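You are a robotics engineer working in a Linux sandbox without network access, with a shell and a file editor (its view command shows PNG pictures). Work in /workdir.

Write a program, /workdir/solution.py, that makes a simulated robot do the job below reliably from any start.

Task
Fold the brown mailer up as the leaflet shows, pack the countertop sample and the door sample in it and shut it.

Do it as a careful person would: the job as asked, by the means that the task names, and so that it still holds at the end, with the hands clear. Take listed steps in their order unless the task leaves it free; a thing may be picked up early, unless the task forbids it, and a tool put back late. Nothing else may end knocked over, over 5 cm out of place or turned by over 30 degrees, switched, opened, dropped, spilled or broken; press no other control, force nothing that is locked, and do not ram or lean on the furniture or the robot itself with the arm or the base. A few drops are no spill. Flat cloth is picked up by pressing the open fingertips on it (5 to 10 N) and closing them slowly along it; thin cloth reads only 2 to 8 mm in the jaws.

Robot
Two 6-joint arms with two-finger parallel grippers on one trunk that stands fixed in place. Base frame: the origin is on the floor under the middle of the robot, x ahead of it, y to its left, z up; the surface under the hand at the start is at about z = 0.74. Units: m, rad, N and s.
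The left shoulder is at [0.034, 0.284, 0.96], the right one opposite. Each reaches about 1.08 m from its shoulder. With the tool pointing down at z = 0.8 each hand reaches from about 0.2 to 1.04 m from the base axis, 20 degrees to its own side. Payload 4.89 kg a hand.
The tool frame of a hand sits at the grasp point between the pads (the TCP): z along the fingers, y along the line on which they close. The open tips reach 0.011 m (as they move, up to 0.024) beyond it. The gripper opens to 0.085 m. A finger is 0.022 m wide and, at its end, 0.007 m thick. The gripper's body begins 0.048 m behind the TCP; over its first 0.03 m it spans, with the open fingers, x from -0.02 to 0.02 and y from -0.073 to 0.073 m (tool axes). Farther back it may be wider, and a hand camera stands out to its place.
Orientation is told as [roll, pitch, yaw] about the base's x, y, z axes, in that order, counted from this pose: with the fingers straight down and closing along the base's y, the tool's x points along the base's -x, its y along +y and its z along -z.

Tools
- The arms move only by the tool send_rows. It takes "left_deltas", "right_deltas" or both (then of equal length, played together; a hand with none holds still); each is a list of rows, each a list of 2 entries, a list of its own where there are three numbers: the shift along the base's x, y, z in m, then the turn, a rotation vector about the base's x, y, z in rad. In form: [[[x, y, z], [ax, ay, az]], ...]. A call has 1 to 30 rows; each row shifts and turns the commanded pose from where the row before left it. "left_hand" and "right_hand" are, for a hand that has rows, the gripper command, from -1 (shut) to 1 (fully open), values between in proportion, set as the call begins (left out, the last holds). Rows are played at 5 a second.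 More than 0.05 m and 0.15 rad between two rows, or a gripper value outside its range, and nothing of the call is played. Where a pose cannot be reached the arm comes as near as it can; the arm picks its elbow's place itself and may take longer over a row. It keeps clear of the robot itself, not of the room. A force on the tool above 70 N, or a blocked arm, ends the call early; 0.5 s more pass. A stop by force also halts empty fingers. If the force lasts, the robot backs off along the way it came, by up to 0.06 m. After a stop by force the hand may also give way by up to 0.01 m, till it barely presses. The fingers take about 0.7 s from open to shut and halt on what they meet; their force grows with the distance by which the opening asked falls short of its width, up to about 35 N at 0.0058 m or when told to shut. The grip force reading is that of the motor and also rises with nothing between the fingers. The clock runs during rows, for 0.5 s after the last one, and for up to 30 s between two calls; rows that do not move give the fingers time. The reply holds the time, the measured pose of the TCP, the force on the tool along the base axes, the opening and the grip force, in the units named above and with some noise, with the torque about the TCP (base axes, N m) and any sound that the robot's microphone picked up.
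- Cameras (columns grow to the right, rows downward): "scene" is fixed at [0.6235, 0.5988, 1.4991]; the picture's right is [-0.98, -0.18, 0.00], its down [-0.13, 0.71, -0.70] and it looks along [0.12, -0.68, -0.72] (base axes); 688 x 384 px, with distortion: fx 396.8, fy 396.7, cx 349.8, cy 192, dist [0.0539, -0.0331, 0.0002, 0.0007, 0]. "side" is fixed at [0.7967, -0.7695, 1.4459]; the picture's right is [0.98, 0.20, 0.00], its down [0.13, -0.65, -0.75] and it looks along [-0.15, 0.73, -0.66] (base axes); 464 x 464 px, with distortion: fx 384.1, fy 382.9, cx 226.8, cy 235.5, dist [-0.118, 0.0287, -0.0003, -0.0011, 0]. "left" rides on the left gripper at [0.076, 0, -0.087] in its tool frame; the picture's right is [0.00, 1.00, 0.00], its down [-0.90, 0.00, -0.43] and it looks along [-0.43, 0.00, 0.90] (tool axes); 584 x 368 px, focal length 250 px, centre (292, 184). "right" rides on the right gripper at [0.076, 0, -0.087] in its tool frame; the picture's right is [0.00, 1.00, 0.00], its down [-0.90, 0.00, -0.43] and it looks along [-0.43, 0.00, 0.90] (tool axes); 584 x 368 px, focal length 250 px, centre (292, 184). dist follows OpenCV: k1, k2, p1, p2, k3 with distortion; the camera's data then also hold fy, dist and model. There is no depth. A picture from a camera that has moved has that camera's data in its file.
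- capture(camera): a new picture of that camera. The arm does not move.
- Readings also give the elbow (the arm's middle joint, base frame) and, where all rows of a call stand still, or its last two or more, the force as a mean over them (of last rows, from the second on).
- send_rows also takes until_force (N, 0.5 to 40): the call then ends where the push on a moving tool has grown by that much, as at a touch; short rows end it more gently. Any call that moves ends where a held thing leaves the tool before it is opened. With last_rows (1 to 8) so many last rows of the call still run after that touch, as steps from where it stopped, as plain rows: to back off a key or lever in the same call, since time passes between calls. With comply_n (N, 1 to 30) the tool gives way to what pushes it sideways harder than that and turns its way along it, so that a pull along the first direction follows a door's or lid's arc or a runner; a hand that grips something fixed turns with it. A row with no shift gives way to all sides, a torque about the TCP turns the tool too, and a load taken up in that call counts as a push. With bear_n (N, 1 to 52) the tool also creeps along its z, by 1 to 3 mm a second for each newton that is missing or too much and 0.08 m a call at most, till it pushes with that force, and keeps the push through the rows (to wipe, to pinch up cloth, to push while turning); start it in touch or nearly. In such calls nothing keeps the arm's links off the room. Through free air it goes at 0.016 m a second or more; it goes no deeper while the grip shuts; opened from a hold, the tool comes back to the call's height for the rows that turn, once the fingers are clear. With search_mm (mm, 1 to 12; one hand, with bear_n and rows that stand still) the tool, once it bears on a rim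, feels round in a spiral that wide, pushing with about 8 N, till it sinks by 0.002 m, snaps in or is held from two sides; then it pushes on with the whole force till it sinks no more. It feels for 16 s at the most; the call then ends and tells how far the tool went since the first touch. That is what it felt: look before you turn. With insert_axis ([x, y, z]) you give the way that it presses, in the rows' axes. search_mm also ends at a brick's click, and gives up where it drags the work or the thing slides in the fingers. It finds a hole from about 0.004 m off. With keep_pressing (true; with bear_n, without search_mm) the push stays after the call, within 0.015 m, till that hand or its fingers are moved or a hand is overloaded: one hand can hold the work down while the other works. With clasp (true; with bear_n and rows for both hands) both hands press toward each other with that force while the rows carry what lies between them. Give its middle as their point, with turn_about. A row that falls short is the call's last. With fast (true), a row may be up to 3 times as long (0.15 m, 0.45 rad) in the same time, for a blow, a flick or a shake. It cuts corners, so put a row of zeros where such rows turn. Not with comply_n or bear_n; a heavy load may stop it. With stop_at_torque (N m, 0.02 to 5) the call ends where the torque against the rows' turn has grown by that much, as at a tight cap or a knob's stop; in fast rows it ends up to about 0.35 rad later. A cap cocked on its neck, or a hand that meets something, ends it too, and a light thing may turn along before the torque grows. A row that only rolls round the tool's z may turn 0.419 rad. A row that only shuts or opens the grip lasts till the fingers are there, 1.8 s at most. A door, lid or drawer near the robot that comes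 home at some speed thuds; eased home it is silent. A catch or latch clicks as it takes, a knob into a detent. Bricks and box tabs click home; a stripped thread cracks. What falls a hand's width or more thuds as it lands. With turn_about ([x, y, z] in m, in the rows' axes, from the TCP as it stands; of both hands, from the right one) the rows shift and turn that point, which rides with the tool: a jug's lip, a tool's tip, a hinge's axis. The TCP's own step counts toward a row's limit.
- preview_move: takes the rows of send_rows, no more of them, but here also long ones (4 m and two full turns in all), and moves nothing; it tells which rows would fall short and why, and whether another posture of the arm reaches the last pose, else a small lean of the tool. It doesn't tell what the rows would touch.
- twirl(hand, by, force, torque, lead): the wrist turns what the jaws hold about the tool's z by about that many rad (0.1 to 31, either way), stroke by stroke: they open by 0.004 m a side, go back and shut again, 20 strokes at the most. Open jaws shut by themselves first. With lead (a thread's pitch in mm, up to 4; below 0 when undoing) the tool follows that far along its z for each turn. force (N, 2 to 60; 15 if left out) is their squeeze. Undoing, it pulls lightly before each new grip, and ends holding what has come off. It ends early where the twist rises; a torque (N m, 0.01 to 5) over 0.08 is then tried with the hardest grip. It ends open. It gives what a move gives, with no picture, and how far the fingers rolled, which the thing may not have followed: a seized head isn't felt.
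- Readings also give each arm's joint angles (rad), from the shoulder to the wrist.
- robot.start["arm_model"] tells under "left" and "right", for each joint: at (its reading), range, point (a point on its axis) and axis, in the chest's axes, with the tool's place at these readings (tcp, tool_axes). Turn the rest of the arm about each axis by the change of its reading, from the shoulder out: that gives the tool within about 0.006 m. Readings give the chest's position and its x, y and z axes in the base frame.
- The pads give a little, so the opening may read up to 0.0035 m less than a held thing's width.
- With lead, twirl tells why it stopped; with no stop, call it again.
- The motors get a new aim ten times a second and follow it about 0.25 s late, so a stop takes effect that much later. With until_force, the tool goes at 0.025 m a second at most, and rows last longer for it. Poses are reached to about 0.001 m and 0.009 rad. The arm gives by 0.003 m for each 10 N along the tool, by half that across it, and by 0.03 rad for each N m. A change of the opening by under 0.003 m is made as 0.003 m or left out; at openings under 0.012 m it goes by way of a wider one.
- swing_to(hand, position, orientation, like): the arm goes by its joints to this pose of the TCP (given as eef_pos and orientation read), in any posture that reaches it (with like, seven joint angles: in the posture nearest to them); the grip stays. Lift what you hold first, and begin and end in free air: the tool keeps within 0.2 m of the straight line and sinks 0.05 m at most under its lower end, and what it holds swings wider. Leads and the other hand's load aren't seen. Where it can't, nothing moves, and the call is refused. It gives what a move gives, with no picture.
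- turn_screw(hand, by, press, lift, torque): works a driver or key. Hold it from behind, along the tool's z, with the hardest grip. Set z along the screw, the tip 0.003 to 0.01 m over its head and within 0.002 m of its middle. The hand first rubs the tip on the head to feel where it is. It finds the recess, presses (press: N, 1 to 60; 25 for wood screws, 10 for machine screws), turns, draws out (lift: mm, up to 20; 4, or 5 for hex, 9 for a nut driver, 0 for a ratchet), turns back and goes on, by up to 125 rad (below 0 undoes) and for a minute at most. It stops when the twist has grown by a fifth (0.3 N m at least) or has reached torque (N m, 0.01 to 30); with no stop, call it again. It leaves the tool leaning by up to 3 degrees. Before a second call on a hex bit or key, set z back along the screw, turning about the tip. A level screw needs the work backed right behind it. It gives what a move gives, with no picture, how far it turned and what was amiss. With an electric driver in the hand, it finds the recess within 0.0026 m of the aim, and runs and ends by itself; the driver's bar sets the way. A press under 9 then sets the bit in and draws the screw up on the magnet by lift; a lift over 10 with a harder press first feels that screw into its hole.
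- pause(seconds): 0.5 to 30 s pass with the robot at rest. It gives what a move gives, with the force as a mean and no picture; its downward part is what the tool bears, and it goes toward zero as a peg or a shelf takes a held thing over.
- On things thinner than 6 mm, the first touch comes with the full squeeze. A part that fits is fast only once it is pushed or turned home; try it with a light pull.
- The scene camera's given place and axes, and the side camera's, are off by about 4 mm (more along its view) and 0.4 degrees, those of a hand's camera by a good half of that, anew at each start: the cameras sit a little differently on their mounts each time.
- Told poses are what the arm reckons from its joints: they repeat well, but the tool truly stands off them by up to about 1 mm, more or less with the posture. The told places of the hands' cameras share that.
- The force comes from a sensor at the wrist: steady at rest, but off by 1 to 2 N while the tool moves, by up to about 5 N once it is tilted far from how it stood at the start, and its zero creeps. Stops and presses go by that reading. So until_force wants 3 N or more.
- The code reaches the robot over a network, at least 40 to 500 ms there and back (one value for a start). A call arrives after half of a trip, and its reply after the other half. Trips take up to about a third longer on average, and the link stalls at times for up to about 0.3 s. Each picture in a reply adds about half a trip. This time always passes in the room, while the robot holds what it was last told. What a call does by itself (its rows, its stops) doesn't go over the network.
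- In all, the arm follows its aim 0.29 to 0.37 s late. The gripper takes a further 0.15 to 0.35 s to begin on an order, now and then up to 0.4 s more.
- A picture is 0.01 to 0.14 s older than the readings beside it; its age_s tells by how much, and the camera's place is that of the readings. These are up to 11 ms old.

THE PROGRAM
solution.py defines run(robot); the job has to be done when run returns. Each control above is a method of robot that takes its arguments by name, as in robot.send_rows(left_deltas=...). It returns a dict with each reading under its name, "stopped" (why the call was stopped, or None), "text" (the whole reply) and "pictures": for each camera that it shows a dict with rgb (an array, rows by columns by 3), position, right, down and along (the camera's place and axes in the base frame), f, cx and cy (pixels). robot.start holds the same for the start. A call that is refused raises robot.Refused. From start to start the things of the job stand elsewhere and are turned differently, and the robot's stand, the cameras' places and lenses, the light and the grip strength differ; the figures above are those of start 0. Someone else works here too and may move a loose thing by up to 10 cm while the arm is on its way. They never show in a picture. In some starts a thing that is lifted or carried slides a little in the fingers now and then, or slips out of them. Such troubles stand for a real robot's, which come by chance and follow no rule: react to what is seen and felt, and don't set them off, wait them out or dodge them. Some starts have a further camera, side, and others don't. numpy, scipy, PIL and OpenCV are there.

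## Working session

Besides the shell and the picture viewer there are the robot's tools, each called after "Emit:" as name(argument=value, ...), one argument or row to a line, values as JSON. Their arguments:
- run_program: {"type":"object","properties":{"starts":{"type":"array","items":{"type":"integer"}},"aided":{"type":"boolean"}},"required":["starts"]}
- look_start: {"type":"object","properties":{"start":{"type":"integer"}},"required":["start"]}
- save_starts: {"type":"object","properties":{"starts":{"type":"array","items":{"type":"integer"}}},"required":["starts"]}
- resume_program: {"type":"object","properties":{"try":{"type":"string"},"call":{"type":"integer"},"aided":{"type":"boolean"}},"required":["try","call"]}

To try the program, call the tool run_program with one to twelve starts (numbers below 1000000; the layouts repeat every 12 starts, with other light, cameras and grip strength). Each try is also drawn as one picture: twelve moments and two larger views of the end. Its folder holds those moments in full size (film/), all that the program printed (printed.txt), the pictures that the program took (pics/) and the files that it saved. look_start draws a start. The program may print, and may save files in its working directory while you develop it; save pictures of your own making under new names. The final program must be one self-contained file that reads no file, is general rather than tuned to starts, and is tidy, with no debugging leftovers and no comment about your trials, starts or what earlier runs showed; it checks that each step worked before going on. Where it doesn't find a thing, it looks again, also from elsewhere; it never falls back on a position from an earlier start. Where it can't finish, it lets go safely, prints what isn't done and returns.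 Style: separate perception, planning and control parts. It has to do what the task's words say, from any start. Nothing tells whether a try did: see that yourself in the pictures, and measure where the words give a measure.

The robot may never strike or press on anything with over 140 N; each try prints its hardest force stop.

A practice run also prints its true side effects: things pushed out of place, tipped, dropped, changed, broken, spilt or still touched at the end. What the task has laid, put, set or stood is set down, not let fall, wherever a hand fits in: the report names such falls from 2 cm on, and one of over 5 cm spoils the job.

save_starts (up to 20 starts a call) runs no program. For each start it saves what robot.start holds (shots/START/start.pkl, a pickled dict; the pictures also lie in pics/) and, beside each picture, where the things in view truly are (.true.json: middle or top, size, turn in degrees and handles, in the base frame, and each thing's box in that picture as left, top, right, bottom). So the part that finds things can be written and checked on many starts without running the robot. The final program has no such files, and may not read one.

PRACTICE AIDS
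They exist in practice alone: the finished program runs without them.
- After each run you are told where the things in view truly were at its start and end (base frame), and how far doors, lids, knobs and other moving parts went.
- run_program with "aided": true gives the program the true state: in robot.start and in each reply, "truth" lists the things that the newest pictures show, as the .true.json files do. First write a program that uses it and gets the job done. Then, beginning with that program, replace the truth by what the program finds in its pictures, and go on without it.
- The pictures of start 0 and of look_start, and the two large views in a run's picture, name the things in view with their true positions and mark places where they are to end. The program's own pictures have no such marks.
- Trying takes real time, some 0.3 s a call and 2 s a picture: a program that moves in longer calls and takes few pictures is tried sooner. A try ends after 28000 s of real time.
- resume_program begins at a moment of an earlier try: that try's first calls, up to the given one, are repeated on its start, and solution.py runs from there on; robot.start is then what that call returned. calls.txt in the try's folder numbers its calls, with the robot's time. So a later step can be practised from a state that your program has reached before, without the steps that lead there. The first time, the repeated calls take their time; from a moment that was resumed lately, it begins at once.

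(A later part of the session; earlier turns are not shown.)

Emit:
run_program(
  starts=[48,50,56,57,59,49,51,54],
  aided=true,
)

```text
start 48: the program ran to its end; ended at 814 s after 459 calls; force stops 0; side effects: none; picture: runs/041_start48/film.png
truly, at the start (base frame, m): brown mailer middle [0.664, 0.028, 0.741], turned -64.0 degrees; countertop sample middle [0.654, -0.338, 0.749], turned -58.0 degrees; brown mailer inside top [0.668, 0.03, 0.743], turned -64.0 degrees; door sample middle [0.865, -0.178, 0.749], turned -117.0 degrees; brown mailer right front ear middle [0.635, -0.123, 0.741], turned to -0.0 degrees (shut 90.0, open 0.0); brown mailer left front ear middle [0.527, 0.097, 0.741], turned to -0.0 degrees (shut 90.0, open 0.0); brown mailer right inner wall middle [0.753, -0.154, 0.741], turned to 0.0 degrees (shut 90.0, open 0.0); brown mailer left outer wall middle [0.607, 0.145, 0.741], turned to 0.0 degrees (shut 90.0, open 0.0); brown mailer left wall top middle [0.591, 0.178, 0.741], turned to 0.0 degrees (shut 90.0, open 0.0); brown mailer left inner wall middle [0.575, 0.209, 0.741], turned to 0.0 degrees (shut 90.0, open 0.0); brown mailer right wall top middle [0.738, -0.122, 0.741], turned to 0.0 degrees (shut 90.0, open 0.0); filter bowl middle [0.69, -0.6, 0.846], turned -90.0 degrees; brown mailer front wall middle [0.58, -0.013, 0.741], turned to 0.0 degrees (shut 90.0, open 0.0); brown mailer right outer wall middle [0.722, -0.09, 0.741], turned to 0.0 degrees (shut 90.0, open 0.0); brown mailer left back ear middle [0.694, 0.179, 0.741], turned to 0.0 degrees (shut 90.0, open 0.0); brown mailer back wall middle [0.749, 0.069, 0.741], turned to -0.0 degrees (shut 90.0, open 0.0)
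truly, at the end (base frame, m): brown mailer middle [0.658, -0.02, 0.741], turned -87.0 degrees; countertop sample middle [0.654, 0.039, 0.752], turned 3.0 degrees; brown mailer inside top [0.662, -0.02, 0.743], turned -87.0 degrees; door sample middle [0.665, -0.041, 0.752], turned -179.0 degrees; brown mailer left wall top middle [0.653, 0.075, 0.806], turned to 91.5 degrees (shut 90.0, open 0.0); brown mailer right wall top middle [0.663, -0.115, 0.806], turned to 92.4 degrees (shut 90.0, open 0.0); brown mailer right front ear middle [0.628, -0.117, 0.773], turned to 89.5 degrees (shut 90.0, open 0.0); brown mailer left front ear middle [0.619, 0.073, 0.773], turned to 89.5 degrees (shut 90.0, open 0.0); brown mailer left lid wing middle [0.654, 0.067, 0.78], turned to 89.1 degrees (shut 90.0, open 0.0); brown mailer right lid wing middle [0.663, -0.108, 0.78], turned to 89.0 degrees (shut 90.0, open 0.0); brown mailer left outer wall middle [0.653, 0.078, 0.774], turned to 89.6 degrees (shut 90.0, open 0.0); brown mailer left inner wall middle [0.653, 0.071, 0.774], turned to 87.9 degrees (shut 90.0, open 0.0); brown mailer right outer wall middle [0.663, -0.119, 0.774], turned to 89.6 degrees (shut 90.0, open 0.0); brown mailer right inner wall middle [0.662, -0.112, 0.774], turned to 87.0 degrees (shut 90.0, open 0.0); brown mailer lid middle [0.658, -0.02, 0.804], turned to 91.0 degrees (shut 90.0, open 0.0); brown mailer left back ear middle [0.686, 0.076, 0.772], turned to 89.6 degrees (shut 90.0, open 0.0)
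truly, parts that move: brown mailer right front ear turns from 90 (shut) to 0 (open) degrees: -0 at the start, -37.2 to 166.6 on the way, 89.5 at the end; brown mailer left front ear turns from 90 (shut) to 0 (open) degrees: -0 at the start, -37.2 to 172 on the way, 89.5 at the end; brown mailer right inner wall turns from 90 (shut) to 0 (open) degrees: 0 at the start, 0 to 107.2 on the way, 87 at the end; brown mailer left outer wall turns from 90 (shut) to 0 (open) degrees: 0 at the start, -0.1 to 90.4 on the way, 89.6 at the end; brown mailer left wall top turns from 90 (shut) to 0 (open) degrees: 0 at the start, -0.8 to 95.4 on the way, 91.5 at the end; brown mailer left inner wall turns from 90 (shut) to 0 (open) degrees: 0 at the start, 0 to 108.9 on the way, 87.9 at the end; brown mailer right wall top turns from 90 (shut) to 0 (open) degrees: 0 at the start, -0.8 to 99.6 on the way, 92.4 at the end; brown mailer front wall turns from 90 (shut) to 0 (open) degrees: 0 at the start, -1.4 to 152 on the way, 89.2 at the end
pack the countertop sample: the countertop sample does not sit well in the fingers
pack the countertop sample: the countertop sample does not sit well in the fingers
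The mailer is folded, packed and shut.

start 50: the program ran to its end; ended at 886 s after 475 calls; force stops 0; side effects: none; picture: runs/041_start50/film.png
truly, at the start (base frame, m): brown mailer middle [0.663, 0.123, 0.741], turned -80.0 degrees; countertop sample middle [0.578, -0.113, 0.749], turned -73.0 degrees; brown mailer inside top [0.667, 0.124, 0.743], turned -80.0 degrees; door sample middle [0.655, -0.234, 0.749], turned -27.0 degrees; brown mailer left outer wall middle [0.641, 0.253, 0.741], turned to 0.0 degrees (shut 90.0, open 0.0); brown mailer left wall top middle [0.635, 0.288, 0.741], turned to 0.0 degrees (shut 90.0, open 0.0); brown mailer left back ear middle [0.734, 0.26, 0.741], turned to 0.0 degrees (shut 90.0, open 0.0); brown mailer left inner wall middle [0.629, 0.323, 0.741], turned to 0.0 degrees (shut 90.0, open 0.0); brown mailer left front ear middle [0.551, 0.228, 0.741], turned to -0.0 degrees (shut 90.0, open 0.0); brown mailer back wall middle [0.756, 0.14, 0.741], turned to -0.0 degrees (shut 90.0, open 0.0); brown mailer left lid wing middle [0.829, 0.265, 0.741], turned to 0.0 degrees (shut 90.0, open 0.0); brown mailer front wall middle [0.571, 0.107, 0.741], turned to 0.0 degrees (shut 90.0, open 0.0); brown mailer right front ear middle [0.593, -0.013, 0.741], turned to -0.0 degrees (shut 90.0, open 0.0); brown mailer right inner wall middle [0.698, -0.076, 0.741], turned to 0.0 degrees (shut 90.0, open 0.0); brown mailer lid middle [0.847, 0.155, 0.741], turned to -0.0 degrees (shut 90.0, open 0.0); brown mailer right wall top middle [0.692, -0.041, 0.741], turned to 0.0 degrees (shut 90.0, open 0.0)
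truly, at the end (base frame, m): brown mailer middle [0.651, 0.052, 0.741], turned -90.0 degrees; countertop sample middle [0.802, -0.196, 0.749], turned 0.0 degrees; brown mailer inside top [0.655, 0.052, 0.743], turned -90.0 degrees; door sample middle [0.655, -0.234, 0.749], turned -27.0 degrees; brown mailer left lid wing middle [0.713, 0.163, 0.867], turned to 1.3 degrees (shut 90.0, open 0.0); brown mailer right lid wing middle [0.714, -0.059, 0.867], turned to 0.0 degrees (shut 90.0, open 0.0); brown mailer tuck flap middle [0.714, 0.052, 0.955], turned to 0.9 degrees (shut 90.0, open 0.0); brown mailer right wall top middle [0.651, -0.043, 0.806], turned to 92.9 degrees (shut 90.0, open 0.0); brown mailer left wall top middle [0.65, 0.147, 0.807], turned to 89.2 degrees (shut 90.0, open 0.0); brown mailer lid middle [0.713, 0.052, 0.866], turned to 0.1 degrees (shut 90.0, open 0.0); brown mailer right front ear middle [0.617, -0.043, 0.773], turned to 89.5 degrees (shut 90.0, open 0.0); brown mailer left front ear middle [0.616, 0.147, 0.773], turned to 89.5 degrees (shut 90.0, open 0.0); brown mailer right outer wall middle [0.651, -0.047, 0.774], turned to 89.6 degrees (shut 90.0, open 0.0); brown mailer left outer wall middle [0.65, 0.151, 0.774], turned to 89.6 degrees (shut 90.0, open 0.0); brown mailer right inner wall middle [0.651, -0.039, 0.774], turned to 86.4 degrees (shut 90.0, open 0.0); brown mailer left inner wall middle [0.65, 0.143, 0.775], turned to 90.1 degrees (shut 90.0, open 0.0)
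truly, parts that move: brown mailer left outer wall turns from 90 (shut) to 0 (open) degrees: 0 at the start, -0.1 to 90.7 on the way, 89.6 at the end; brown mailer left wall top turns from 90 (shut) to 0 (open) degrees: 0 at the start, -0.9 to 96.5 on the way, 89.2 at the end; brown mailer left back ear turns from 90 (shut) to 0 (open) degrees: 0 at the start, -43.3 to 166.5 on the way, 89.5 at the end; brown mailer left inner wall turns from 90 (shut) to 0 (open) degrees: 0 at the start, 0 to 109.7 on the way, 90.1 at the end; brown mailer left front ear turns from 90 (shut) to 0 (open) degrees: -0 at the start, -35.2 to 172 on the way, 89.5 at the end; brown mailer back wall turns from 90 (shut) to 0 (open) degrees: -0 at the start, -0.9 to 153.8 on the way, 89.3 at the end; brown mailer left lid wing turns from 90 (shut) to 0 (open) degrees: 0 at the start, 0 to 1.5 on the way, 1.3 at the end; brown mailer front wall turns from 90 (shut) to 0 (open) degrees: 0 at the start, -1.3 to 151.4 on the way, 90.1 at the end
pack the countertop sample: the countertop sample could not be taken
pack the countertop sample: the countertop sample could not be taken
pack the countertop sample: the countertop sample could not be taken
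pack the countertop sample: the countertop sample could not be taken
pack the countertop sample: the countertop sample could not be taken
Stopped: could not pack the countertop sample.
Not done: pack the samples; shut the lid.

start 56: the program ran to its end; ended at 1019 s after 510 calls; force stops 0; side effects: none; picture: runs/041_start56/film.png
truly, at the start (base frame, m): brown mailer middle [0.672, 0.061, 0.741], turned -96.0 degrees; countertop sample middle [0.816, -0.162, 0.749], turned 26.0 degrees; brown mailer inside top [0.676, 0.06, 0.743], turned -96.0 degrees; door sample middle [0.698, -0.276, 0.749], turned -50.0 degrees; brown mailer right inner wall middle [0.651, -0.14, 0.741], turned to 0.0 degrees (shut 90.0, open 0.0); brown mailer right wall top middle [0.655, -0.105, 0.741], turned to 0.0 degrees (shut 90.0, open 0.0); brown mailer left front ear middle [0.593, 0.192, 0.741], turned to -0.0 degrees (shut 90.0, open 0.0); brown mailer left outer wall middle [0.686, 0.191, 0.741], turned to 0.0 degrees (shut 90.0, open 0.0); brown mailer left wall top middle [0.689, 0.227, 0.741], turned to 0.0 degrees (shut 90.0, open 0.0); brown mailer right outer wall middle [0.658, -0.07, 0.741], turned to 0.0 degrees (shut 90.0, open 0.0); brown mailer left inner wall middle [0.693, 0.262, 0.741], turned to 0.0 degrees (shut 90.0, open 0.0); brown mailer right front ear middle [0.567, -0.051, 0.741], turned to -0.0 degrees (shut 90.0, open 0.0); brown mailer front wall middle [0.579, 0.071, 0.741], turned to 0.0 degrees (shut 90.0, open 0.0); brown mailer left back ear middle [0.777, 0.173, 0.741], turned to 0.0 degrees (shut 90.0, open 0.0); brown mailer right back ear middle [0.751, -0.071, 0.741], turned to 0.0 degrees (shut 90.0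, open 0.0); brown mailer back wall middle [0.766, 0.051, 0.741], turned to -0.0 degrees (shut 90.0, open 0.0)
truly, at the end (base frame, m): brown mailer middle [0.655, -0.012, 0.741], turned -89.0 degrees; countertop sample middle [0.651, 0.048, 0.752], turned 1.0 degrees; brown mailer inside top [0.659, -0.012, 0.743], turned -89.0 degrees; door sample middle [0.654, -0.035, 0.752], turned 1.0 degrees; brown mailer right wall top middle [0.656, -0.107, 0.806], turned to 92.2 degrees (shut 90.0, open 0.0); brown mailer left wall top middle [0.654, 0.084, 0.806], turned to 91.3 degrees (shut 90.0, open 0.0); brown mailer right front ear middle [0.622, -0.107, 0.773], turned to 89.5 degrees (shut 90.0, open 0.0); brown mailer left front ear middle [0.62, 0.083, 0.773], turned to 89.5 degrees (shut 90.0, open 0.0); brown mailer right lid wing middle [0.657, -0.099, 0.78], turned to 89.1 degrees (shut 90.0, open 0.0); brown mailer left lid wing middle [0.655, 0.076, 0.78], turned to 89.1 degrees (shut 90.0, open 0.0); brown mailer right outer wall middle [0.656, -0.11, 0.774], turned to 89.6 degrees (shut 90.0, open 0.0); brown mailer left outer wall middle [0.654, 0.087, 0.774], turned to 89.6 degrees (shut 90.0, open 0.0); brown mailer right inner wall middle [0.656, -0.103, 0.774], turned to 87.1 degrees (shut 90.0, open 0.0); brown mailer left inner wall middle [0.654, 0.08, 0.774], turned to 88.1 degrees (shut 90.0, open 0.0); brown mailer lid middle [0.656, -0.012, 0.804], turned to 91.2 degrees (shut 90.0, open 0.0); brown mailer right back ear middle [0.69, -0.106, 0.772], turned to 89.6 degrees (shut 90.0, open 0.0)
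truly, parts that move: brown mailer right inner wall turns from 90 (shut) to 0 (open) degrees: 0 at the start, 0 to 106.9 on the way, 87.1 at the end; brown mailer right wall top turns from 90 (shut) to 0 (open) degrees: 0 at the start, -0.8 to 99.7 on the way, 92.2 at the end; brown mailer left front ear turns from 90 (shut) to 0 (open) degrees: -0 at the start, -38 to 172 on the way, 89.5 at the end; brown mailer left outer wall turns from 90 (shut) to 0 (open) degrees: 0 at the start, -0.1 to 90.4 on the way, 89.6 at the end; brown mailer left wall top turns from 90 (shut) to 0 (open) degrees: 0 at the start, -0.8 to 98.3 on the way, 91.3 at the end; brown mailer right outer wall turns from 90 (shut) to 0 (open) degrees: 0 at the start, 0 to 90.4 on the way, 89.6 at the end; brown mailer left inner wall turns from 90 (shut) to 0 (open) degrees: 0 at the start, 0 to 109.2 on the way, 88.1 at the end; brown mailer right front ear turns from 90 (shut) to 0 (open) degrees: -0 at the start, -38 to 167.8 on the way, 89.5 at the end
pack the countertop sample: the countertop sample could not be taken
pack the countertop sample: the countertop sample could not be taken
pack the countertop sample: the countertop sample could not be taken
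The mailer is folded, packed and shut.

start 57: the program ran to its end; ended at 343 s after 184 calls; force stops 0; side effects: sample box on the floor; picture: runs/041_start57/film.png
truly, at the start (base frame, m): brown mailer middle [0.673, 0.078, 0.741], turned -111.0 degrees; countertop sample middle [0.686, -0.335, 0.749], turned -99.0 degrees; brown mailer inside top [0.677, 0.077, 0.743], turned -111.0 degrees; door sample middle [0.839, -0.309, 0.749], turned 146.0 degrees; brown mailer left front ear middle [0.63, 0.225, 0.741], turned to -0.0 degrees (shut 90.0, open 0.0); brown mailer front wall middle [0.586, 0.111, 0.741], turned to 0.0 degrees (shut 90.0, open 0.0); filter bowl middle [0.69, -0.6, 0.846], turned -90.0 degrees; brown mailer left outer wall middle [0.72, 0.201, 0.741], turned to 0.0 degrees (shut 90.0, open 0.0); white insert cup middle [0.595, 0.41, 0.773], turned -92.0 degrees; brown mailer left wall top middle [0.732, 0.234, 0.741], turned to 0.0 degrees (shut 90.0, open 0.0); brown mailer left inner wall middle [0.745, 0.267, 0.741], turned to 0.0 degrees (shut 90.0, open 0.0); teal insert cup middle [0.682, 0.41, 0.773], turned -84.0 degrees; brown mailer right front ear middle [0.543, -0.004, 0.741], turned to -0.0 degrees (shut 90.0, open 0.0); brown mailer left back ear middle [0.803, 0.16, 0.741], turned to 0.0 degrees (shut 90.0, open 0.0); brown mailer right outer wall middle [0.627, -0.044, 0.741], turned to 0.0 degrees (shut 90.0, open 0.0); brown mailer back wall middle [0.761, 0.045, 0.741], turned to -0.0 degrees (shut 90.0, open 0.0)
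truly, at the end (base frame, m): brown mailer middle [0.403, 0.02, 0.083], turned -54.0 degrees; countertop sample middle [0.686, -0.335, 0.749], turned -99.0 degrees; brown mailer inside top [0.4, 0.018, 0.086], turned -54.0 degrees; door sample middle [0.839, -0.309, 0.749], turned 146.0 degrees; white insert cup middle [0.595, 0.41, 0.773], turned -92.0 degrees; teal insert cup middle [0.681, 0.394, 0.773], turned -85.0 degrees
truly, parts that move: brown mailer left front ear turns from 90 (shut) to 0 (open) degrees: -0 at the start, -35.5 to 172 on the way, 89.6 at the end; brown mailer front wall turns from 90 (shut) to 0 (open) degrees: 0 at the start, -1.4 to 151.5 on the way, 85.3 at the end; brown mailer left outer wall turns from 90 (shut) to 0 (open) degrees: 0 at the start, -0.1 to 90.8 on the way, 90 at the end; brown mailer left wall top turns from 90 (shut) to 0 (open) degrees: 0 at the start, -0.9 to 73.2 on the way, 68.1 at the end; brown mailer left inner wall turns from 90 (shut) to 0 (open) degrees: 0 at the start, 0 to 112 on the way, 111.9 at the end; brown mailer right front ear turns from 90 (shut) to 0 (open) degrees: -0 at the start, -35.5 to 166.9 on the way, 86 at the end; brown mailer left back ear turns from 90 (shut) to 0 (open) degrees: 0 at the start, -37.1 to 168.1 on the way, 89.6 at the end; brown mailer right outer wall turns from 90 (shut) to 0 (open) degrees: 0 at the start, -0.3 to 1.1 on the way, 0 at the end
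Stopped: the mailer is not to be seen.
Not done: roll the left side; roll the right side; slide the box onto the table; pack the samples; shut the lid.

start 59: the program ran to its end; ended at 420 s after 243 calls; force stops 0; side effects: none; picture: runs/041_start59/film.png
truly, at the start (base frame, m): brown mailer middle [0.634, 0.04, 0.741], turned -104.0 degrees; countertop sample middle [0.724, -0.299, 0.749], turned -53.0 degrees; brown mailer inside top [0.637, 0.04, 0.743], turned -104.0 degrees; door sample middle [0.805, -0.187, 0.749], turned 177.0 degrees; filter bowl middle [0.69, -0.6, 0.846], turned -90.0 degrees; brown mailer left inner wall middle [0.683, 0.237, 0.741], turned to 0.0 degrees (shut 90.0, open 0.0); teal insert cup middle [0.682, 0.41, 0.773], turned -84.0 degrees; white insert cup middle [0.595, 0.41, 0.773], turned -92.0 degrees; brown mailer left wall top middle [0.674, 0.202, 0.741], turned to 0.0 degrees (shut 90.0, open 0.0); brown mailer left outer wall middle [0.666, 0.168, 0.741], turned to 0.0 degrees (shut 90.0, open 0.0); brown mailer left front ear middle [0.574, 0.182, 0.741], turned to -0.0 degrees (shut 90.0, open 0.0); teal insert cup middle [0.769, 0.41, 0.773], turned -96.0 degrees; brown mailer left back ear middle [0.753, 0.137, 0.741], turned to 0.0 degrees (shut 90.0, open 0.0); walnut rest bar middle [0.725, 0.49, 0.757], turned 0.0 degrees; new seal middle [0.765, -0.725, 0.766], turned 180.0 degrees; white insert cup middle [0.856, 0.41, 0.773], turned -88.0 degrees
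truly, at the end (base frame, m): brown mailer middle [0.547, -0.029, 0.741], turned -90.0 degrees; countertop sample middle [0.722, -0.299, 0.749], turned 0.0 degrees; brown mailer inside top [0.551, -0.029, 0.743], turned -90.0 degrees; door sample middle [0.861, -0.279, 0.749], turned 179.0 degrees; brown mailer left lid wing middle [0.622, 0.082, 0.866], turned to 1.3 degrees (shut 90.0, open 0.0); brown mailer right lid wing middle [0.624, -0.14, 0.866], turned to 0.0 degrees (shut 90.0, open 0.0); brown mailer left inner wall middle [0.547, 0.079, 0.811], turned to 64.5 degrees (shut 90.0, open 0.0); brown mailer tuck flap middle [0.633, -0.029, 0.954], turned to 1.0 degrees (shut 90.0, open 0.0); brown mailer left wall top middle [0.547, 0.109, 0.796], turned to 41.7 degrees (shut 90.0, open 0.0); brown mailer right front ear middle [0.511, -0.127, 0.775], turned to 85.6 degrees (shut 90.0, open 0.0); brown mailer left front ear middle [0.51, 0.065, 0.775], turned to 89.8 degrees (shut 90.0, open 0.0); brown mailer lid middle [0.623, -0.029, 0.866], turned to 0.2 degrees (shut 90.0, open 0.0); brown mailer left outer wall middle [0.547, 0.089, 0.767], turned to 51.4 degrees (shut 90.0, open 0.0); brown mailer right back ear middle [0.585, -0.126, 0.776], turned to 86.2 degrees (shut 90.0, open 0.0); brown mailer left back ear middle [0.585, 0.067, 0.776], turned to 86.4 degrees (shut 90.0, open 0.0); brown mailer front wall middle [0.483, -0.03, 0.774], turned to 84.9 degrees (shut 90.0, open 0.0)
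truly, parts that move: brown mailer left inner wall turns from 90 (shut) to 0 (open) degrees: 0 at the start, 0 to 110.7 on the way, 64.5 at the end; brown mailer left wall top turns from 90 (shut) to 0 (open) degrees: 0 at the start, -0.9 to 74.3 on the way, 41.7 at the end; brown mailer left outer wall turns from 90 (shut) to 0 (open) degrees: 0 at the start, -0.1 to 90.7 on the way, 51.4 at the end; brown mailer left front ear turns from 90 (shut) to 0 (open) degrees: -0 at the start, -35.9 to 172 on the way, 89.8 at the end; brown mailer left back ear turns from 90 (shut) to 0 (open) degrees: 0 at the start, -39.5 to 166 on the way, 86.4 at the end; brown mailer right inner wall turns from 90 (shut) to 0 (open) degrees: 0 at the start, 0 to 0.8 on the way, 0.5 at the end; brown mailer right wall top turns from 90 (shut) to 0 (open) degrees: 0 at the start, -0.8 to 0.1 on the way, -0.5 at the end; brown mailer right outer wall turns from 90 (shut) to 0 (open) degrees: 0 at the start, 0 to 0.1 on the way, 0.1 at the end
Stopped: could not roll the left side wall in.
Not done: roll the left side; roll the right side; slide the box onto the table; pack the samples; shut the lid.

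start 49: the program ran to its end; ended at 746 s after 405 calls; force stops 1, the hardest at 70 N; side effects: none; picture: runs/041_start49/film.png
truly, at the start (base frame, m): brown mailer middle [0.735, 0.235, 0.741], turned 47.0 degrees; countertop sample middle [0.719, -0.032, 0.749], turned 104.0 degrees; brown mailer inside top [0.732, 0.238, 0.743], turned 47.0 degrees; door sample middle [0.925, -0.031, 0.749], turned 76.0 degrees; brown mailer right lid wing middle [0.674, 0.444, 0.741], turned to 0.0 degrees (shut 90.0, open 0.0); brown mailer lid middle [0.599, 0.362, 0.741], turned to -0.0 degrees (shut 90.0, open 0.0); brown mailer tuck flap middle [0.534, 0.423, 0.741], turned to -0.0 degrees (shut 90.0, open 0.0); filter bowl middle [0.74, -0.4, 0.846], turned -90.0 degrees; brown mailer back wall middle [0.666, 0.299, 0.741], turned to -0.0 degrees (shut 90.0, open 0.0); brown mailer right back ear middle [0.751, 0.388, 0.741], turned to 0.0 degrees (shut 90.0, open 0.0); white insert cup middle [0.645, 0.61, 0.773], turned -92.0 degrees; brown mailer left lid wing middle [0.522, 0.281, 0.741], turned to 0.0 degrees (shut 90.0, open 0.0); teal insert cup middle [0.732, 0.61, 0.773], turned -84.0 degrees; brown mailer left back ear middle [0.584, 0.209, 0.741], turned to 0.0 degrees (shut 90.0, open 0.0); brown mailer right outer wall middle [0.824, 0.331, 0.741], turned to 0.0 degrees (shut 90.0, open 0.0); brown mailer right wall top middle [0.849, 0.357, 0.741], turned to 0.0 degrees (shut 90.0, open 0.0)
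truly, at the end (base frame, m): brown mailer middle [0.65, 0.277, 0.741], turned -81.0 degrees; countertop sample middle [0.63, 0.335, 0.752], turned -171.0 degrees; brown mailer inside top [0.654, 0.277, 0.743], turned -81.0 degrees; door sample middle [0.65, 0.255, 0.752], turned 9.0 degrees; brown mailer tuck flap middle [0.632, 0.274, 0.927], turned to 39.5 degrees (shut 90.0, open 0.0); brown mailer left lid wing middle [0.647, 0.368, 0.851], turned to 81.1 degrees (shut 90.0, open 0.0); brown mailer right lid wing middle [0.676, 0.189, 0.851], turned to 81.1 degrees (shut 90.0, open 0.0); brown mailer left wall top middle [0.634, 0.371, 0.806], turned to 93.1 degrees (shut 90.0, open 0.0); brown mailer lid middle [0.683, 0.282, 0.861], turned to 24.4 degrees (shut 90.0, open 0.0); brown mailer right wall top middle [0.665, 0.183, 0.806], turned to 92.5 degrees (shut 90.0, open 0.0); brown mailer right front ear middle [0.631, 0.177, 0.773], turned to 89.5 degrees (shut 90.0, open 0.0); brown mailer left front ear middle [0.601, 0.365, 0.773], turned to 89.5 degrees (shut 90.0, open 0.0); brown mailer left outer wall middle [0.634, 0.374, 0.774], turned to 89.6 degrees (shut 90.0, open 0.0); brown mailer left inner wall middle [0.635, 0.367, 0.774], turned to 86.3 degrees (shut 90.0, open 0.0); brown mailer right outer wall middle [0.665, 0.179, 0.774], turned to 89.6 degrees (shut 90.0, open 0.0); brown mailer right inner wall middle [0.664, 0.186, 0.774], turned to 86.9 degrees (shut 90.0, open 0.0)
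truly, parts that move: brown mailer right lid wing turns from 90 (shut) to 0 (open) degrees: 0 at the start, -1.4 to 92.3 on the way, 81.1 at the end; brown mailer lid turns from 90 (shut) to 0 (open) degrees: -0 at the start, -0.9 to 44.3 on the way, 24.4 at the end; brown mailer tuck flap turns from 90 (shut) to 0 (open) degrees: -0 at the start, -2 to 81.6 on the way, 39.5 at the end; brown mailer back wall turns from 90 (shut) to 0 (open) degrees: -0 at the start, -1.1 to 152.6 on the way, 91.2 at the end; brown mailer right back ear turns from 90 (shut) to 0 (open) degrees: 0 at the start, -39.5 to 166.5 on the way, 89.6 at the end; brown mailer left lid wing turns from 90 (shut) to 0 (open) degrees: 0 at the start, -0.1 to 92.1 on the way, 81.1 at the end; brown mailer left back ear turns from 90 (shut) to 0 (open) degrees: 0 at the start, -39.5 to 166.9 on the way, 89.6 at the end; brown mailer right outer wall turns from 90 (shut) to 0 (open) degrees: 0 at the start, 0 to 90.4 on the way, 89.6 at the end
lay the blank out: stopped in row 8 (left hand): the force on the tool passed its limit at 70 N (the readings are from after the stop); the commanded pose is now the measured one
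tuck the wings and the flap in: right hand out of reach, approached as far as the arm can: row 16 (row 16: joint 3 at its end (1 is at the shoulder); short by 0.015 m and 0.07 rad)
tuck the wings and the flap in: right hand out of reach, approached as far as the arm can: row 16 (row 16: joint 3 at its end (1 is at the shoulder); short by 0.014 m and 0.07 rad)
tuck the wings and the flap in: right hand out of reach, approached as far as the arm can: row 16 (row 16: joint 3 at its end (1 is at the shoulder); short by 0.015 m and 0.07 rad)
Stopped: could not tuck the wings and the flap in.
Not done: shut the lid.

start 51: the program ran to its end; ended at 788 s after 479 calls; force stops 0; side effects: none; picture: runs/041_start51/film.png
truly, at the start (base frame, m): brown mailer middle [0.728, 0.086, 0.741], turned -40.0 degrees; countertop sample middle [0.751, -0.197, 0.749], turned -36.0 degrees; brown mailer inside top [0.731, 0.089, 0.743], turned -40.0 degrees; door sample middle [0.71, -0.304, 0.749], turned 4.0 degrees; brown mailer left back ear middle [0.694, 0.236, 0.741], turned to 0.0 degrees (shut 90.0, open 0.0); brown mailer left outer wall middle [0.628, 0.171, 0.741], turned to 0.0 degrees (shut 90.0, open 0.0); brown mailer left wall top middle [0.601, 0.194, 0.741], turned to 0.0 degrees (shut 90.0, open 0.0); brown mailer left inner wall middle [0.574, 0.216, 0.741], turned to 0.0 degrees (shut 90.0, open 0.0); brown mailer left lid wing middle [0.764, 0.301, 0.741], turned to 0.0 degrees (shut 90.0, open 0.0); brown mailer back wall middle [0.789, 0.158, 0.741], turned to -0.0 degrees (shut 90.0, open 0.0); teal insert cup middle [0.682, 0.41, 0.773], turned -84.0 degrees; white insert cup middle [0.595, 0.41, 0.773], turned -92.0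 degrees; brown mailer left front ear middle [0.575, 0.094, 0.741], turned to -0.0 degrees (shut 90.0, open 0.0); teal insert cup middle [0.769, 0.41, 0.773], turned -96.0 degrees; brown mailer lid middle [0.848, 0.228, 0.741], turned to -0.0 degrees (shut 90.0, open 0.0); filter bowl middle [0.69, -0.6, 0.846], turned -90.0 degrees
truly, at the end (base frame, m): brown mailer middle [0.651, -0.015, 0.741], turned -90.0 degrees; countertop sample middle [0.842, -0.255, 0.749], turned 0.0 degrees; brown mailer inside top [0.655, -0.015, 0.743], turned -90.0 degrees; door sample middle [0.71, -0.304, 0.749], turned 4.0 degrees; brown mailer left lid wing middle [0.713, 0.096, 0.867], turned to 1.2 degrees (shut 90.0, open 0.0); brown mailer right lid wing middle [0.714, -0.127, 0.867], turned to 0.0 degrees (shut 90.0, open 0.0); brown mailer tuck flap middle [0.714, -0.015, 0.955], turned to 1.0 degrees (shut 90.0, open 0.0); brown mailer right wall top middle [0.651, -0.111, 0.806], turned to 93.1 degrees (shut 90.0, open 0.0); brown mailer left wall top middle [0.651, 0.08, 0.806], turned to 90.7 degrees (shut 90.0, open 0.0); brown mailer lid middle [0.714, -0.015, 0.866], turned to 0.1 degrees (shut 90.0, open 0.0); brown mailer right front ear middle [0.617, -0.11, 0.773], turned to 89.5 degrees (shut 90.0, open 0.0); brown mailer left front ear middle [0.617, 0.08, 0.773], turned to 89.5 degrees (shut 90.0, open 0.0); brown mailer right outer wall middle [0.651, -0.114, 0.774], turned to 89.6 degrees (shut 90.0, open 0.0); brown mailer left outer wall middle [0.651, 0.083, 0.774], turned to 89.6 degrees (shut 90.0, open 0.0); brown mailer right inner wall middle [0.651, -0.107, 0.774], turned to 86.3 degrees (shut 90.0, open 0.0); brown mailer left inner wall middle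 [0.651, 0.076, 0.774], turned to 88.7 degrees (shut 90.0, open 0.0)
truly, parts that move: brown mailer left back ear turns from 90 (shut) to 0 (open) degrees: 0 at the start, -38.1 to 166.7 on the way, 89.5 at the end; brown mailer left outer wall turns from 90 (shut) to 0 (open) degrees: 0 at the start, -0.1 to 90.8 on the way, 89.6 at the end; brown mailer left wall top turns from 90 (shut) to 0 (open) degrees: 0 at the start, -0.9 to 91.9 on the way, 90.7 at the end; brown mailer left inner wall turns from 90 (shut) to 0 (open) degrees: 0 at the start, 0 to 110.2 on the way, 88.7 at the end; brown mailer left lid wing turns from 90 (shut) to 0 (open) degrees: 0 at the start, 0 to 1.4 on the way, 1.2 at the end; brown mailer back wall turns from 90 (shut) to 0 (open) degrees: -0 at the start, -0.8 to 152.3 on the way, 89.3 at the end; brown mailer left front ear turns from 90 (shut) to 0 (open) degrees: -0 at the start, -34.9 to 172 on the way, 89.5 at the end; brown mailer lid turns from 90 (shut) to 0 (open) degrees: -0 at the start, -0 to 9.9 on the way, 0.1 at the end
pack the countertop sample: the countertop sample could not be taken
pack the countertop sample: the countertop sample could not be taken
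pack the countertop sample: the countertop sample could not be taken
pack the countertop sample: the countertop sample could not be taken
pack the countertop sample: the countertop sample could not be taken
Stopped: could not pack the countertop sample.
Not done: pack the samples; shut the lid.

start 54: the program ran to its end; ended at 616 s after 300 calls; force stops 0; side effects: none; picture: runs/041_start54/film.png
truly, at the start (base frame, m): brown mailer middle [0.716, 0.046, 0.741], turned -104.0 degrees; countertop sample middle [0.689, -0.273, 0.749], turned -70.0 degrees; brown mailer inside top [0.72, 0.045, 0.743], turned -104.0 degrees; door sample middle [0.923, -0.247, 0.749], turned 137.0 degrees; filter bowl middle [0.74, -0.6, 0.846], turned -90.0 degrees; brown mailer left front ear middle [0.656, 0.187, 0.741], turned to -0.0 degrees (shut 90.0, open 0.0); brown mailer front wall middle [0.625, 0.069, 0.741], turned to 0.0 degrees (shut 90.0, open 0.0); brown mailer right inner wall middle [0.668, -0.15, 0.741], turned to 0.0 degrees (shut 90.0, open 0.0); brown mailer left outer wall middle [0.748, 0.173, 0.741], turned to 0.0 degrees (shut 90.0, open 0.0); white insert cup middle [0.645, 0.41, 0.773], turned -92.0 degrees; brown mailer left wall top middle [0.756, 0.208, 0.741], turned to 0.0 degrees (shut 90.0, open 0.0); brown mailer left inner wall middle [0.765, 0.242, 0.741], turned to 0.0 degrees (shut 90.0, open 0.0); brown mailer right wall top middle [0.677, -0.116, 0.741], turned to 0.0 degrees (shut 90.0, open 0.0); brown mailer right back ear middle [0.777, -0.095, 0.741], turned to 0.0 degrees (shut 90.0, open 0.0); teal insert cup middle [0.732, 0.41, 0.773], turned -84.0 degrees; brown mailer right outer wall middle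 [0.685, -0.081, 0.741], turned to 0.0 degrees (shut 90.0, open 0.0)
truly, at the end (base frame, m): brown mailer middle [0.662, -0.019, 0.741], turned -90.0 degrees; countertop sample middle [0.665, 0.04, 0.752], turned 1.0 degrees; brown mailer inside top [0.666, -0.019, 0.743], turned -90.0 degrees; door sample middle [0.812, -0.254, 0.749], turned 180.0 degrees; brown mailer right lid wing middle [0.725, -0.13, 0.867], turned to 0.0 degrees (shut 90.0, open 0.0); brown mailer left lid wing middle [0.725, 0.093, 0.867], turned to 1.3 degrees (shut 90.0, open 0.0); brown mailer tuck flap middle [0.726, -0.019, 0.955], turned to 0.9 degrees (shut 90.0, open 0.0); brown mailer right wall top middle [0.662, -0.114, 0.806], turned to 93.0 degrees (shut 90.0, open 0.0); brown mailer left wall top middle [0.662, 0.077, 0.806], turned to 92.5 degrees (shut 90.0, open 0.0); brown mailer lid middle [0.725, -0.019, 0.866], turned to 0.0 degrees (shut 90.0, open 0.0); brown mailer left front ear middle [0.628, 0.077, 0.773], turned to 89.5 degrees (shut 90.0, open 0.0); brown mailer right front ear middle [0.628, -0.114, 0.773], turned to 89.5 degrees (shut 90.0, open 0.0); brown mailer right outer wall middle [0.662, -0.117, 0.774], turned to 89.6 degrees (shut 90.0, open 0.0); brown mailer left outer wall middle [0.662, 0.08, 0.774], turned to 89.6 degrees (shut 90.0, open 0.0); brown mailer left inner wall middle [0.662, 0.073, 0.774], turned to 86.8 degrees (shut 90.0, open 0.0); brown mailer right inner wall middle [0.662, -0.11, 0.774], turned to 86.4 degrees (shut 90.0, open 0.0)
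truly, parts that move: brown mailer left front ear turns from 90 (shut) to 0 (open) degrees: -0 at the start, -41.9 to 172 on the way, 89.5 at the end; brown mailer front wall turns from 90 (shut) to 0 (open) degrees: 0 at the start, -1.4 to 153.3 on the way, 89.9 at the end; brown mailer right inner wall turns from 90 (shut) to 0 (open) degrees: 0 at the start, 0 to 109.1 on the way, 86.4 at the end; brown mailer left outer wall turns from 90 (shut) to 0 (open) degrees: 0 at the start, -0.1 to 90.4 on the way, 89.6 at the end; brown mailer left wall top turns from 90 (shut) to 0 (open) degrees: 0 at the start, -1 to 98.9 on the way, 92.5 at the end; brown mailer left inner wall turns from 90 (shut) to 0 (open) degrees: 0 at the start, 0 to 110.1 on the way, 86.8 at the end; brown mailer right wall top turns from 90 (shut) to 0 (open) degrees: 0 at the start, -0.8 to 99.7 on the way, 93 at the end; brown mailer right back ear turns from 90 (shut) to 0 (open) degrees: 0 at the start, -41.4 to 167.1 on the way, 89.5 at the end
pack the door sample: there is no room to grip the door sample
Stopped: the countertop sample is not to be seen in the box.
Not done: pack the samples; shut the lid.
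```

```bash
cd /workdir; awk '/^== 5/,0' runs/041_start57/log.txt | cut -c1-230 | head -60; echo; awk '/^== 5/,0' runs/041_start59/log.txt | cut -c1-230 | head -90
```

```text
== 5 roll the left side from call 140
141 261s stand_aside: l [25 260 291] F[1 0 0] o85 |
142 266s slide_box: r [-103 1 104] F[0 -1 -1] o36 |
143 267s slide_box: r [-83 1 53] F[0 0 0] o36 |
144 269s pinch_card: r [-82 1 53] F[0 -1 0] o3 | Fw=68
145 272s slide_box: r [-65 5 57] F[-1 1 1] o3 | Fw=90 brown@[544 -14 742 -90 0]
146 276s straighten_back: l [157 116 116] F[0 3 4] o0 | Bw=69
147 277s straighten_back: l [108 118 140] F[0 3 4] o0 | Bw=80
148 278s straighten_back: l [86 120 143] F[1 3 4] o0 | Bw=89
149 280s straighten_back: l [53 250 192] F[0 1 2] o0 | Bw=81
150 282s slide_box: r [-65 5 57] F[0 0 -1] o24 | Fw=86
151 283s slide_box: r [-65 5 147] F[0 0 -2] o24 |
152 287s look: l [-65 124 254] F[-1 0 2] o85 r [-67 -123 256] F[0 0 -1] o85 |
   LOOK 0.4s [545.  -13.9] 0.3 Fw=83 Bw=81 LBe=86 LFe=88 RBe=86 RFe=85
   err [ 1.  -0.9] 0.3 
155 291s pin_base: l [-15 206 133] F[0 1 2] o0 r [-24 -70 165] F[0 0 -1] o34 |
156 292s pin_base: r [-4 -33 65] F[1 0 -1] o34 |
157 294s pin_base: r [1 -33 29] F[0 0 0] o34 |
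158 295s pin_base: r [1 -32 27] F[-8 -3 35] o36 |
159 297s pin_base: r [1 -33 27] F[1 -1 35] o36 |
160 299s roll_side: l [-58 278 80] F[-1 0 4] o46 |
161 301s roll_side: l [-58 278 -39] F[-1 0 4] o46 |
162 303s roll_side: l [-58 242 -40] F[-1 0 3] o46 |
163 305s roll_side: l [-4 134 93] F[-1 2 4] o46 | Low=83 Lwt=5 Liw=5
164 308s roll_side: l [-3 97 88] F[-1 6 13] o47 | LBe=93 LFe=97 Low=91 Lwt=54 Liw=9
165 310s unpin_base: r [-1 -33 35] F[0 0 -1] o34 | LFe=93 Lwt=61 Liw=11 STOP stopped in row 4 (right hand): the held thing left the tool;
166 311s unpin_base: r [1 -33 52] F[0 0 -1] o34 |
167 313s unpin_base: r [-24 -143 172] F[0 0 -1] o34 | LFe=90
168 315s roll_side: l [-3 82 54] F[0 0 3] o46 | Lwt=72 Liw=62
169 316s roll_side: l [-1 80 46] F[1 -1 2] o46 | LBe=91 Liw=69
170 318s roll_side: l [-1 83 30] F[0 0 2] o36 | Liw=84
171 320s roll_side: l [-1 88 31] F[0 0 0] o23 | Liw=96
172 322s roll_side: l [-1 94 31] F[1 -1 0] o9 | Lwt=69 Liw=111
173 325s roll_side: l [0 94 27] F[-4 4 29] o9 | Bw=83
174 327s roll_side: l [0 94 27] F[1 -1 0] o29 | Lwt=64 Liw=100 brown@[545 -7 741 -90 0]
175 328s roll_side: l [-1 94 105] F[0 0 0] o29 | Lwt=60 brown@[537 -2 799 -92 26]
176 330s seat_tabs: l [5 92 119] F[0 0 -1] o9 | Lwt=68 Liw=112 brown@[545 -16 826 -89 27]
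177 331s seat_tabs: l [5 92 96] F[0 -1 0] o9 | brown@[546 -16 803 -89 27]
178 334s seat_tabs: l [4 91 50] F[-3 0 8] o9 | lid=-1 brown@[547 -17 757 -90 15]
179 336s seat_tabs: l [5 92 81] F[0 0 -1] o9 | brown@[547 -17 789 -90 15]
180 338s look: l [-64 125 255] F[0 0 2] o85 r [-66 -123 254] F[2 0 -1] o85 | brown@[403 20 83 -54 110] teal@[681 394 773 -85 0] heard: thud
183 342s run: l [-64 124 255] F[0 0 2] o85 |
184 343s run: r [-66 -123 254] F[2 0 -1] o85 |
!! Stopped: the mailer is not to be seen.
!! Not done: roll the left side; roll the right side; slide the box onto the table; pack the samples; shut the lid.

== 5 roll the left side from call 184
185 317s stand_aside: l [26 260 290] F[-1 0 0] o85 |
186 321s slide_box: r [-104 0 102] F[-1 0 1] o36 |
187 322s slide_box: r [-83 0 52] F[-1 -1 1] o36 |
188 324s pinch_card: r [-83 0 52] F[-1 -1 1] o3 |
189 328s slide_box: r [-59 3 56] F[0 1 1] o3 | Fw=91 brown@[545 -27 742 -90 1]
190 331s straighten_back: l [161 118 115] F[-2 -3 1] o0 | Bw=69
191 332s straighten_back: l [112 120 140] F[-2 -3 2] o0 | Bw=79
192 334s straighten_back: l [88 121 143] F[-1 -3 1] o0 | Bw=89
193 336s straighten_back: l [53 250 192] F[-2 -3 1] o0 | Bw=83
194 338s slide_box: r [-59 4 55] F[-1 -1 0] o24 | Fw=85 Bw=81
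195 339s slide_box: r [-59 4 145] F[0 0 0] o24 |
196 342s look: l [-65 124 254] F[-1 -2 1] o85 r [-66 -123 255] F[0 0 1] o85 |
   LOOK 0.3s [545.5 -27.3] 0.1 Fw=85 Bw=82 LBe=85 LFe=89 RBe=85 RFe=83
   err [ 0.5 -0.3] 0.1 
199 346s pin_base: l [-15 206 132] F[-2 -2 2] o0 r [-24 -70 166] F[0 0 0] o34 |
200 348s pin_base: r [-4 -34 65] F[-1 0 0] o34 |
201 349s pin_base: r [1 -34 29] F[-1 0 1] o34 |
202 351s pin_base: r [1 -33 27] F[-7 -4 35] o36 |
203 353s pin_base: r [1 -34 27] F[-3 -2 35] o36 |
204 354s pin_base: r [1 -34 27] F[-1 -1 34] o36 |
205 356s roll_side: l [-59 278 81] F[-3 -4 3] o46 |
206 357s roll_side: l [-59 278 -39] F[-3 -4 4] o46 |
207 358s roll_side: l [-59 241 -39] F[-3 -3 4] o46 |
208 361s roll_side: l [-4 134 93] F[-3 -3 3] o46 | Low=83 Lwt=6 Liw=5
209 364s roll_side: l [-3 97 87] F[-3 2 9] o46 | LBe=93 LFe=96 Low=91 Lwt=56 Liw=10
210 366s unpin_base: r [-2 -36 36] F[0 0 0] o34 | Lwt=61 STOP stopped in row 4 (right hand): the held thing left the tool;
211 367s unpin_base: r [1 -35 52] F[0 1 -1] o34 |
212 369s unpin_base: r [-24 -145 172] F[0 0 0] o34 | LFe=91
213 371s roll_side: l [-3 83 55] F[-1 -1 3] o46 | Lwt=73 Liw=62 brown@[545 -29 741 -90 0]
214 372s roll_side: l [0 79 47] F[-1 -1 1] o46 | LBe=90 Liw=69
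215 374s roll_side: l [0 82 30] F[0 -1 2] o36 | Liw=82
216 376s roll_side: l [0 88 30] F[0 0 0] o23 | Bw=83 Liw=94 brown@[546 -27 742 -90 0]
217 378s roll_side: l [0 94 31] F[0 0 0] o9 | Lwt=69 Liw=111
218 380s roll_side: l [1 94 27] F[-7 3 31] o9 |
219 383s roll_side: l [1 94 27] F[0 0 1] o28 |
220 384s roll_side: l [0 94 104] F[0 0 0] o28 |
221 386s seat_tabs: l [6 92 119] F[0 0 0] o0 |
222 387s seat_tabs: l [6 92 97] F[0 0 1] o0 |
223 390s seat_tabs: l [6 92 94] F[-6 2 26] o0 |
224 391s seat_tabs: l [6 93 118] F[-1 0 0] o0 |
225 393s look: l [-65 123 255] F[-2 -2 2] o85 r [-65 -124 255] F[1 0 1] o85 |
   LOOK 1.8s [547.5 -27.3] 0.1 Fw=85 Bw=85 LBe=96 LFe=97 Low=91 Lwt=92 Liw=91 RBe=85 RFe=83
   err [ 0.5 -0.3] 0.1 LBe=96(90) LFe=97(90) Lwt=92(69) Liw=91(109)
228 397s seat_tabs: l [5 93 119] F[-1 0 0] o0 |
229 398s seat_tabs: l [5 93 96] F[0 0 0] o0 |
230 401s seat_tabs: l [5 92 93] F[-5 2 23] o0 |
231 403s seat_tabs: l [6 92 118] F[0 0 0] o0 |
232 405s look: l [-65 124 255] F[-1 -1 2] o85 r [-65 -124 255] F[1 0 2] o85 |
   LOOK 1.1s [547.7 -27.1] 0.0 Fw=85 Bw=85 LBe=84 LFe=97 Low=91 Lwt=89 Liw=93 RBe=85 RFe=84
   err [ 0.7 -0.1] 0.0 LBe=84(90) LFe=97(90) Lwt=89(69) Liw=93(109)
235 408s seat_tabs: l [5 92 119] F[0 0 0] o0 |
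236 410s seat_tabs: l [5 92 96] F[-1 0 0] o0 |
237 413s seat_tabs: l [5 92 93] F[-7 2 25] o0 |
238 414s seat_tabs: l [5 92 117] F[-1 0 0] o0 | LBe=86 Low=51 Lwt=42 Liw=64 brown@[547 -29 741 -90 0]
239 416s look: l [-65 124 255] F[-1 -2 1] o85 r [-66 -124 254] F[1 0 2] o85 |
   LOOK 1.3s [548.1 -29.1] 0.1 Fw=84 Bw=85 LBe=85 LFe=86 Low=121 Lwt=104 Liw=126 RBe=85 RFe=85
   err [ 1.1 -0.1] 0.1 Low=121(51) Lwt=104(42) Liw=126(64)
242 419s run: l [-66 126 255] F[-2 -2 1] o85 |
243 420s run: r [-66 -122 254] F[1 0 2] o85 |
!! Stopped: could not roll the left side wall in.
!! Not done: roll the left side; roll the right side; slide the box onto the table; pack the samples; shut the lid.
```

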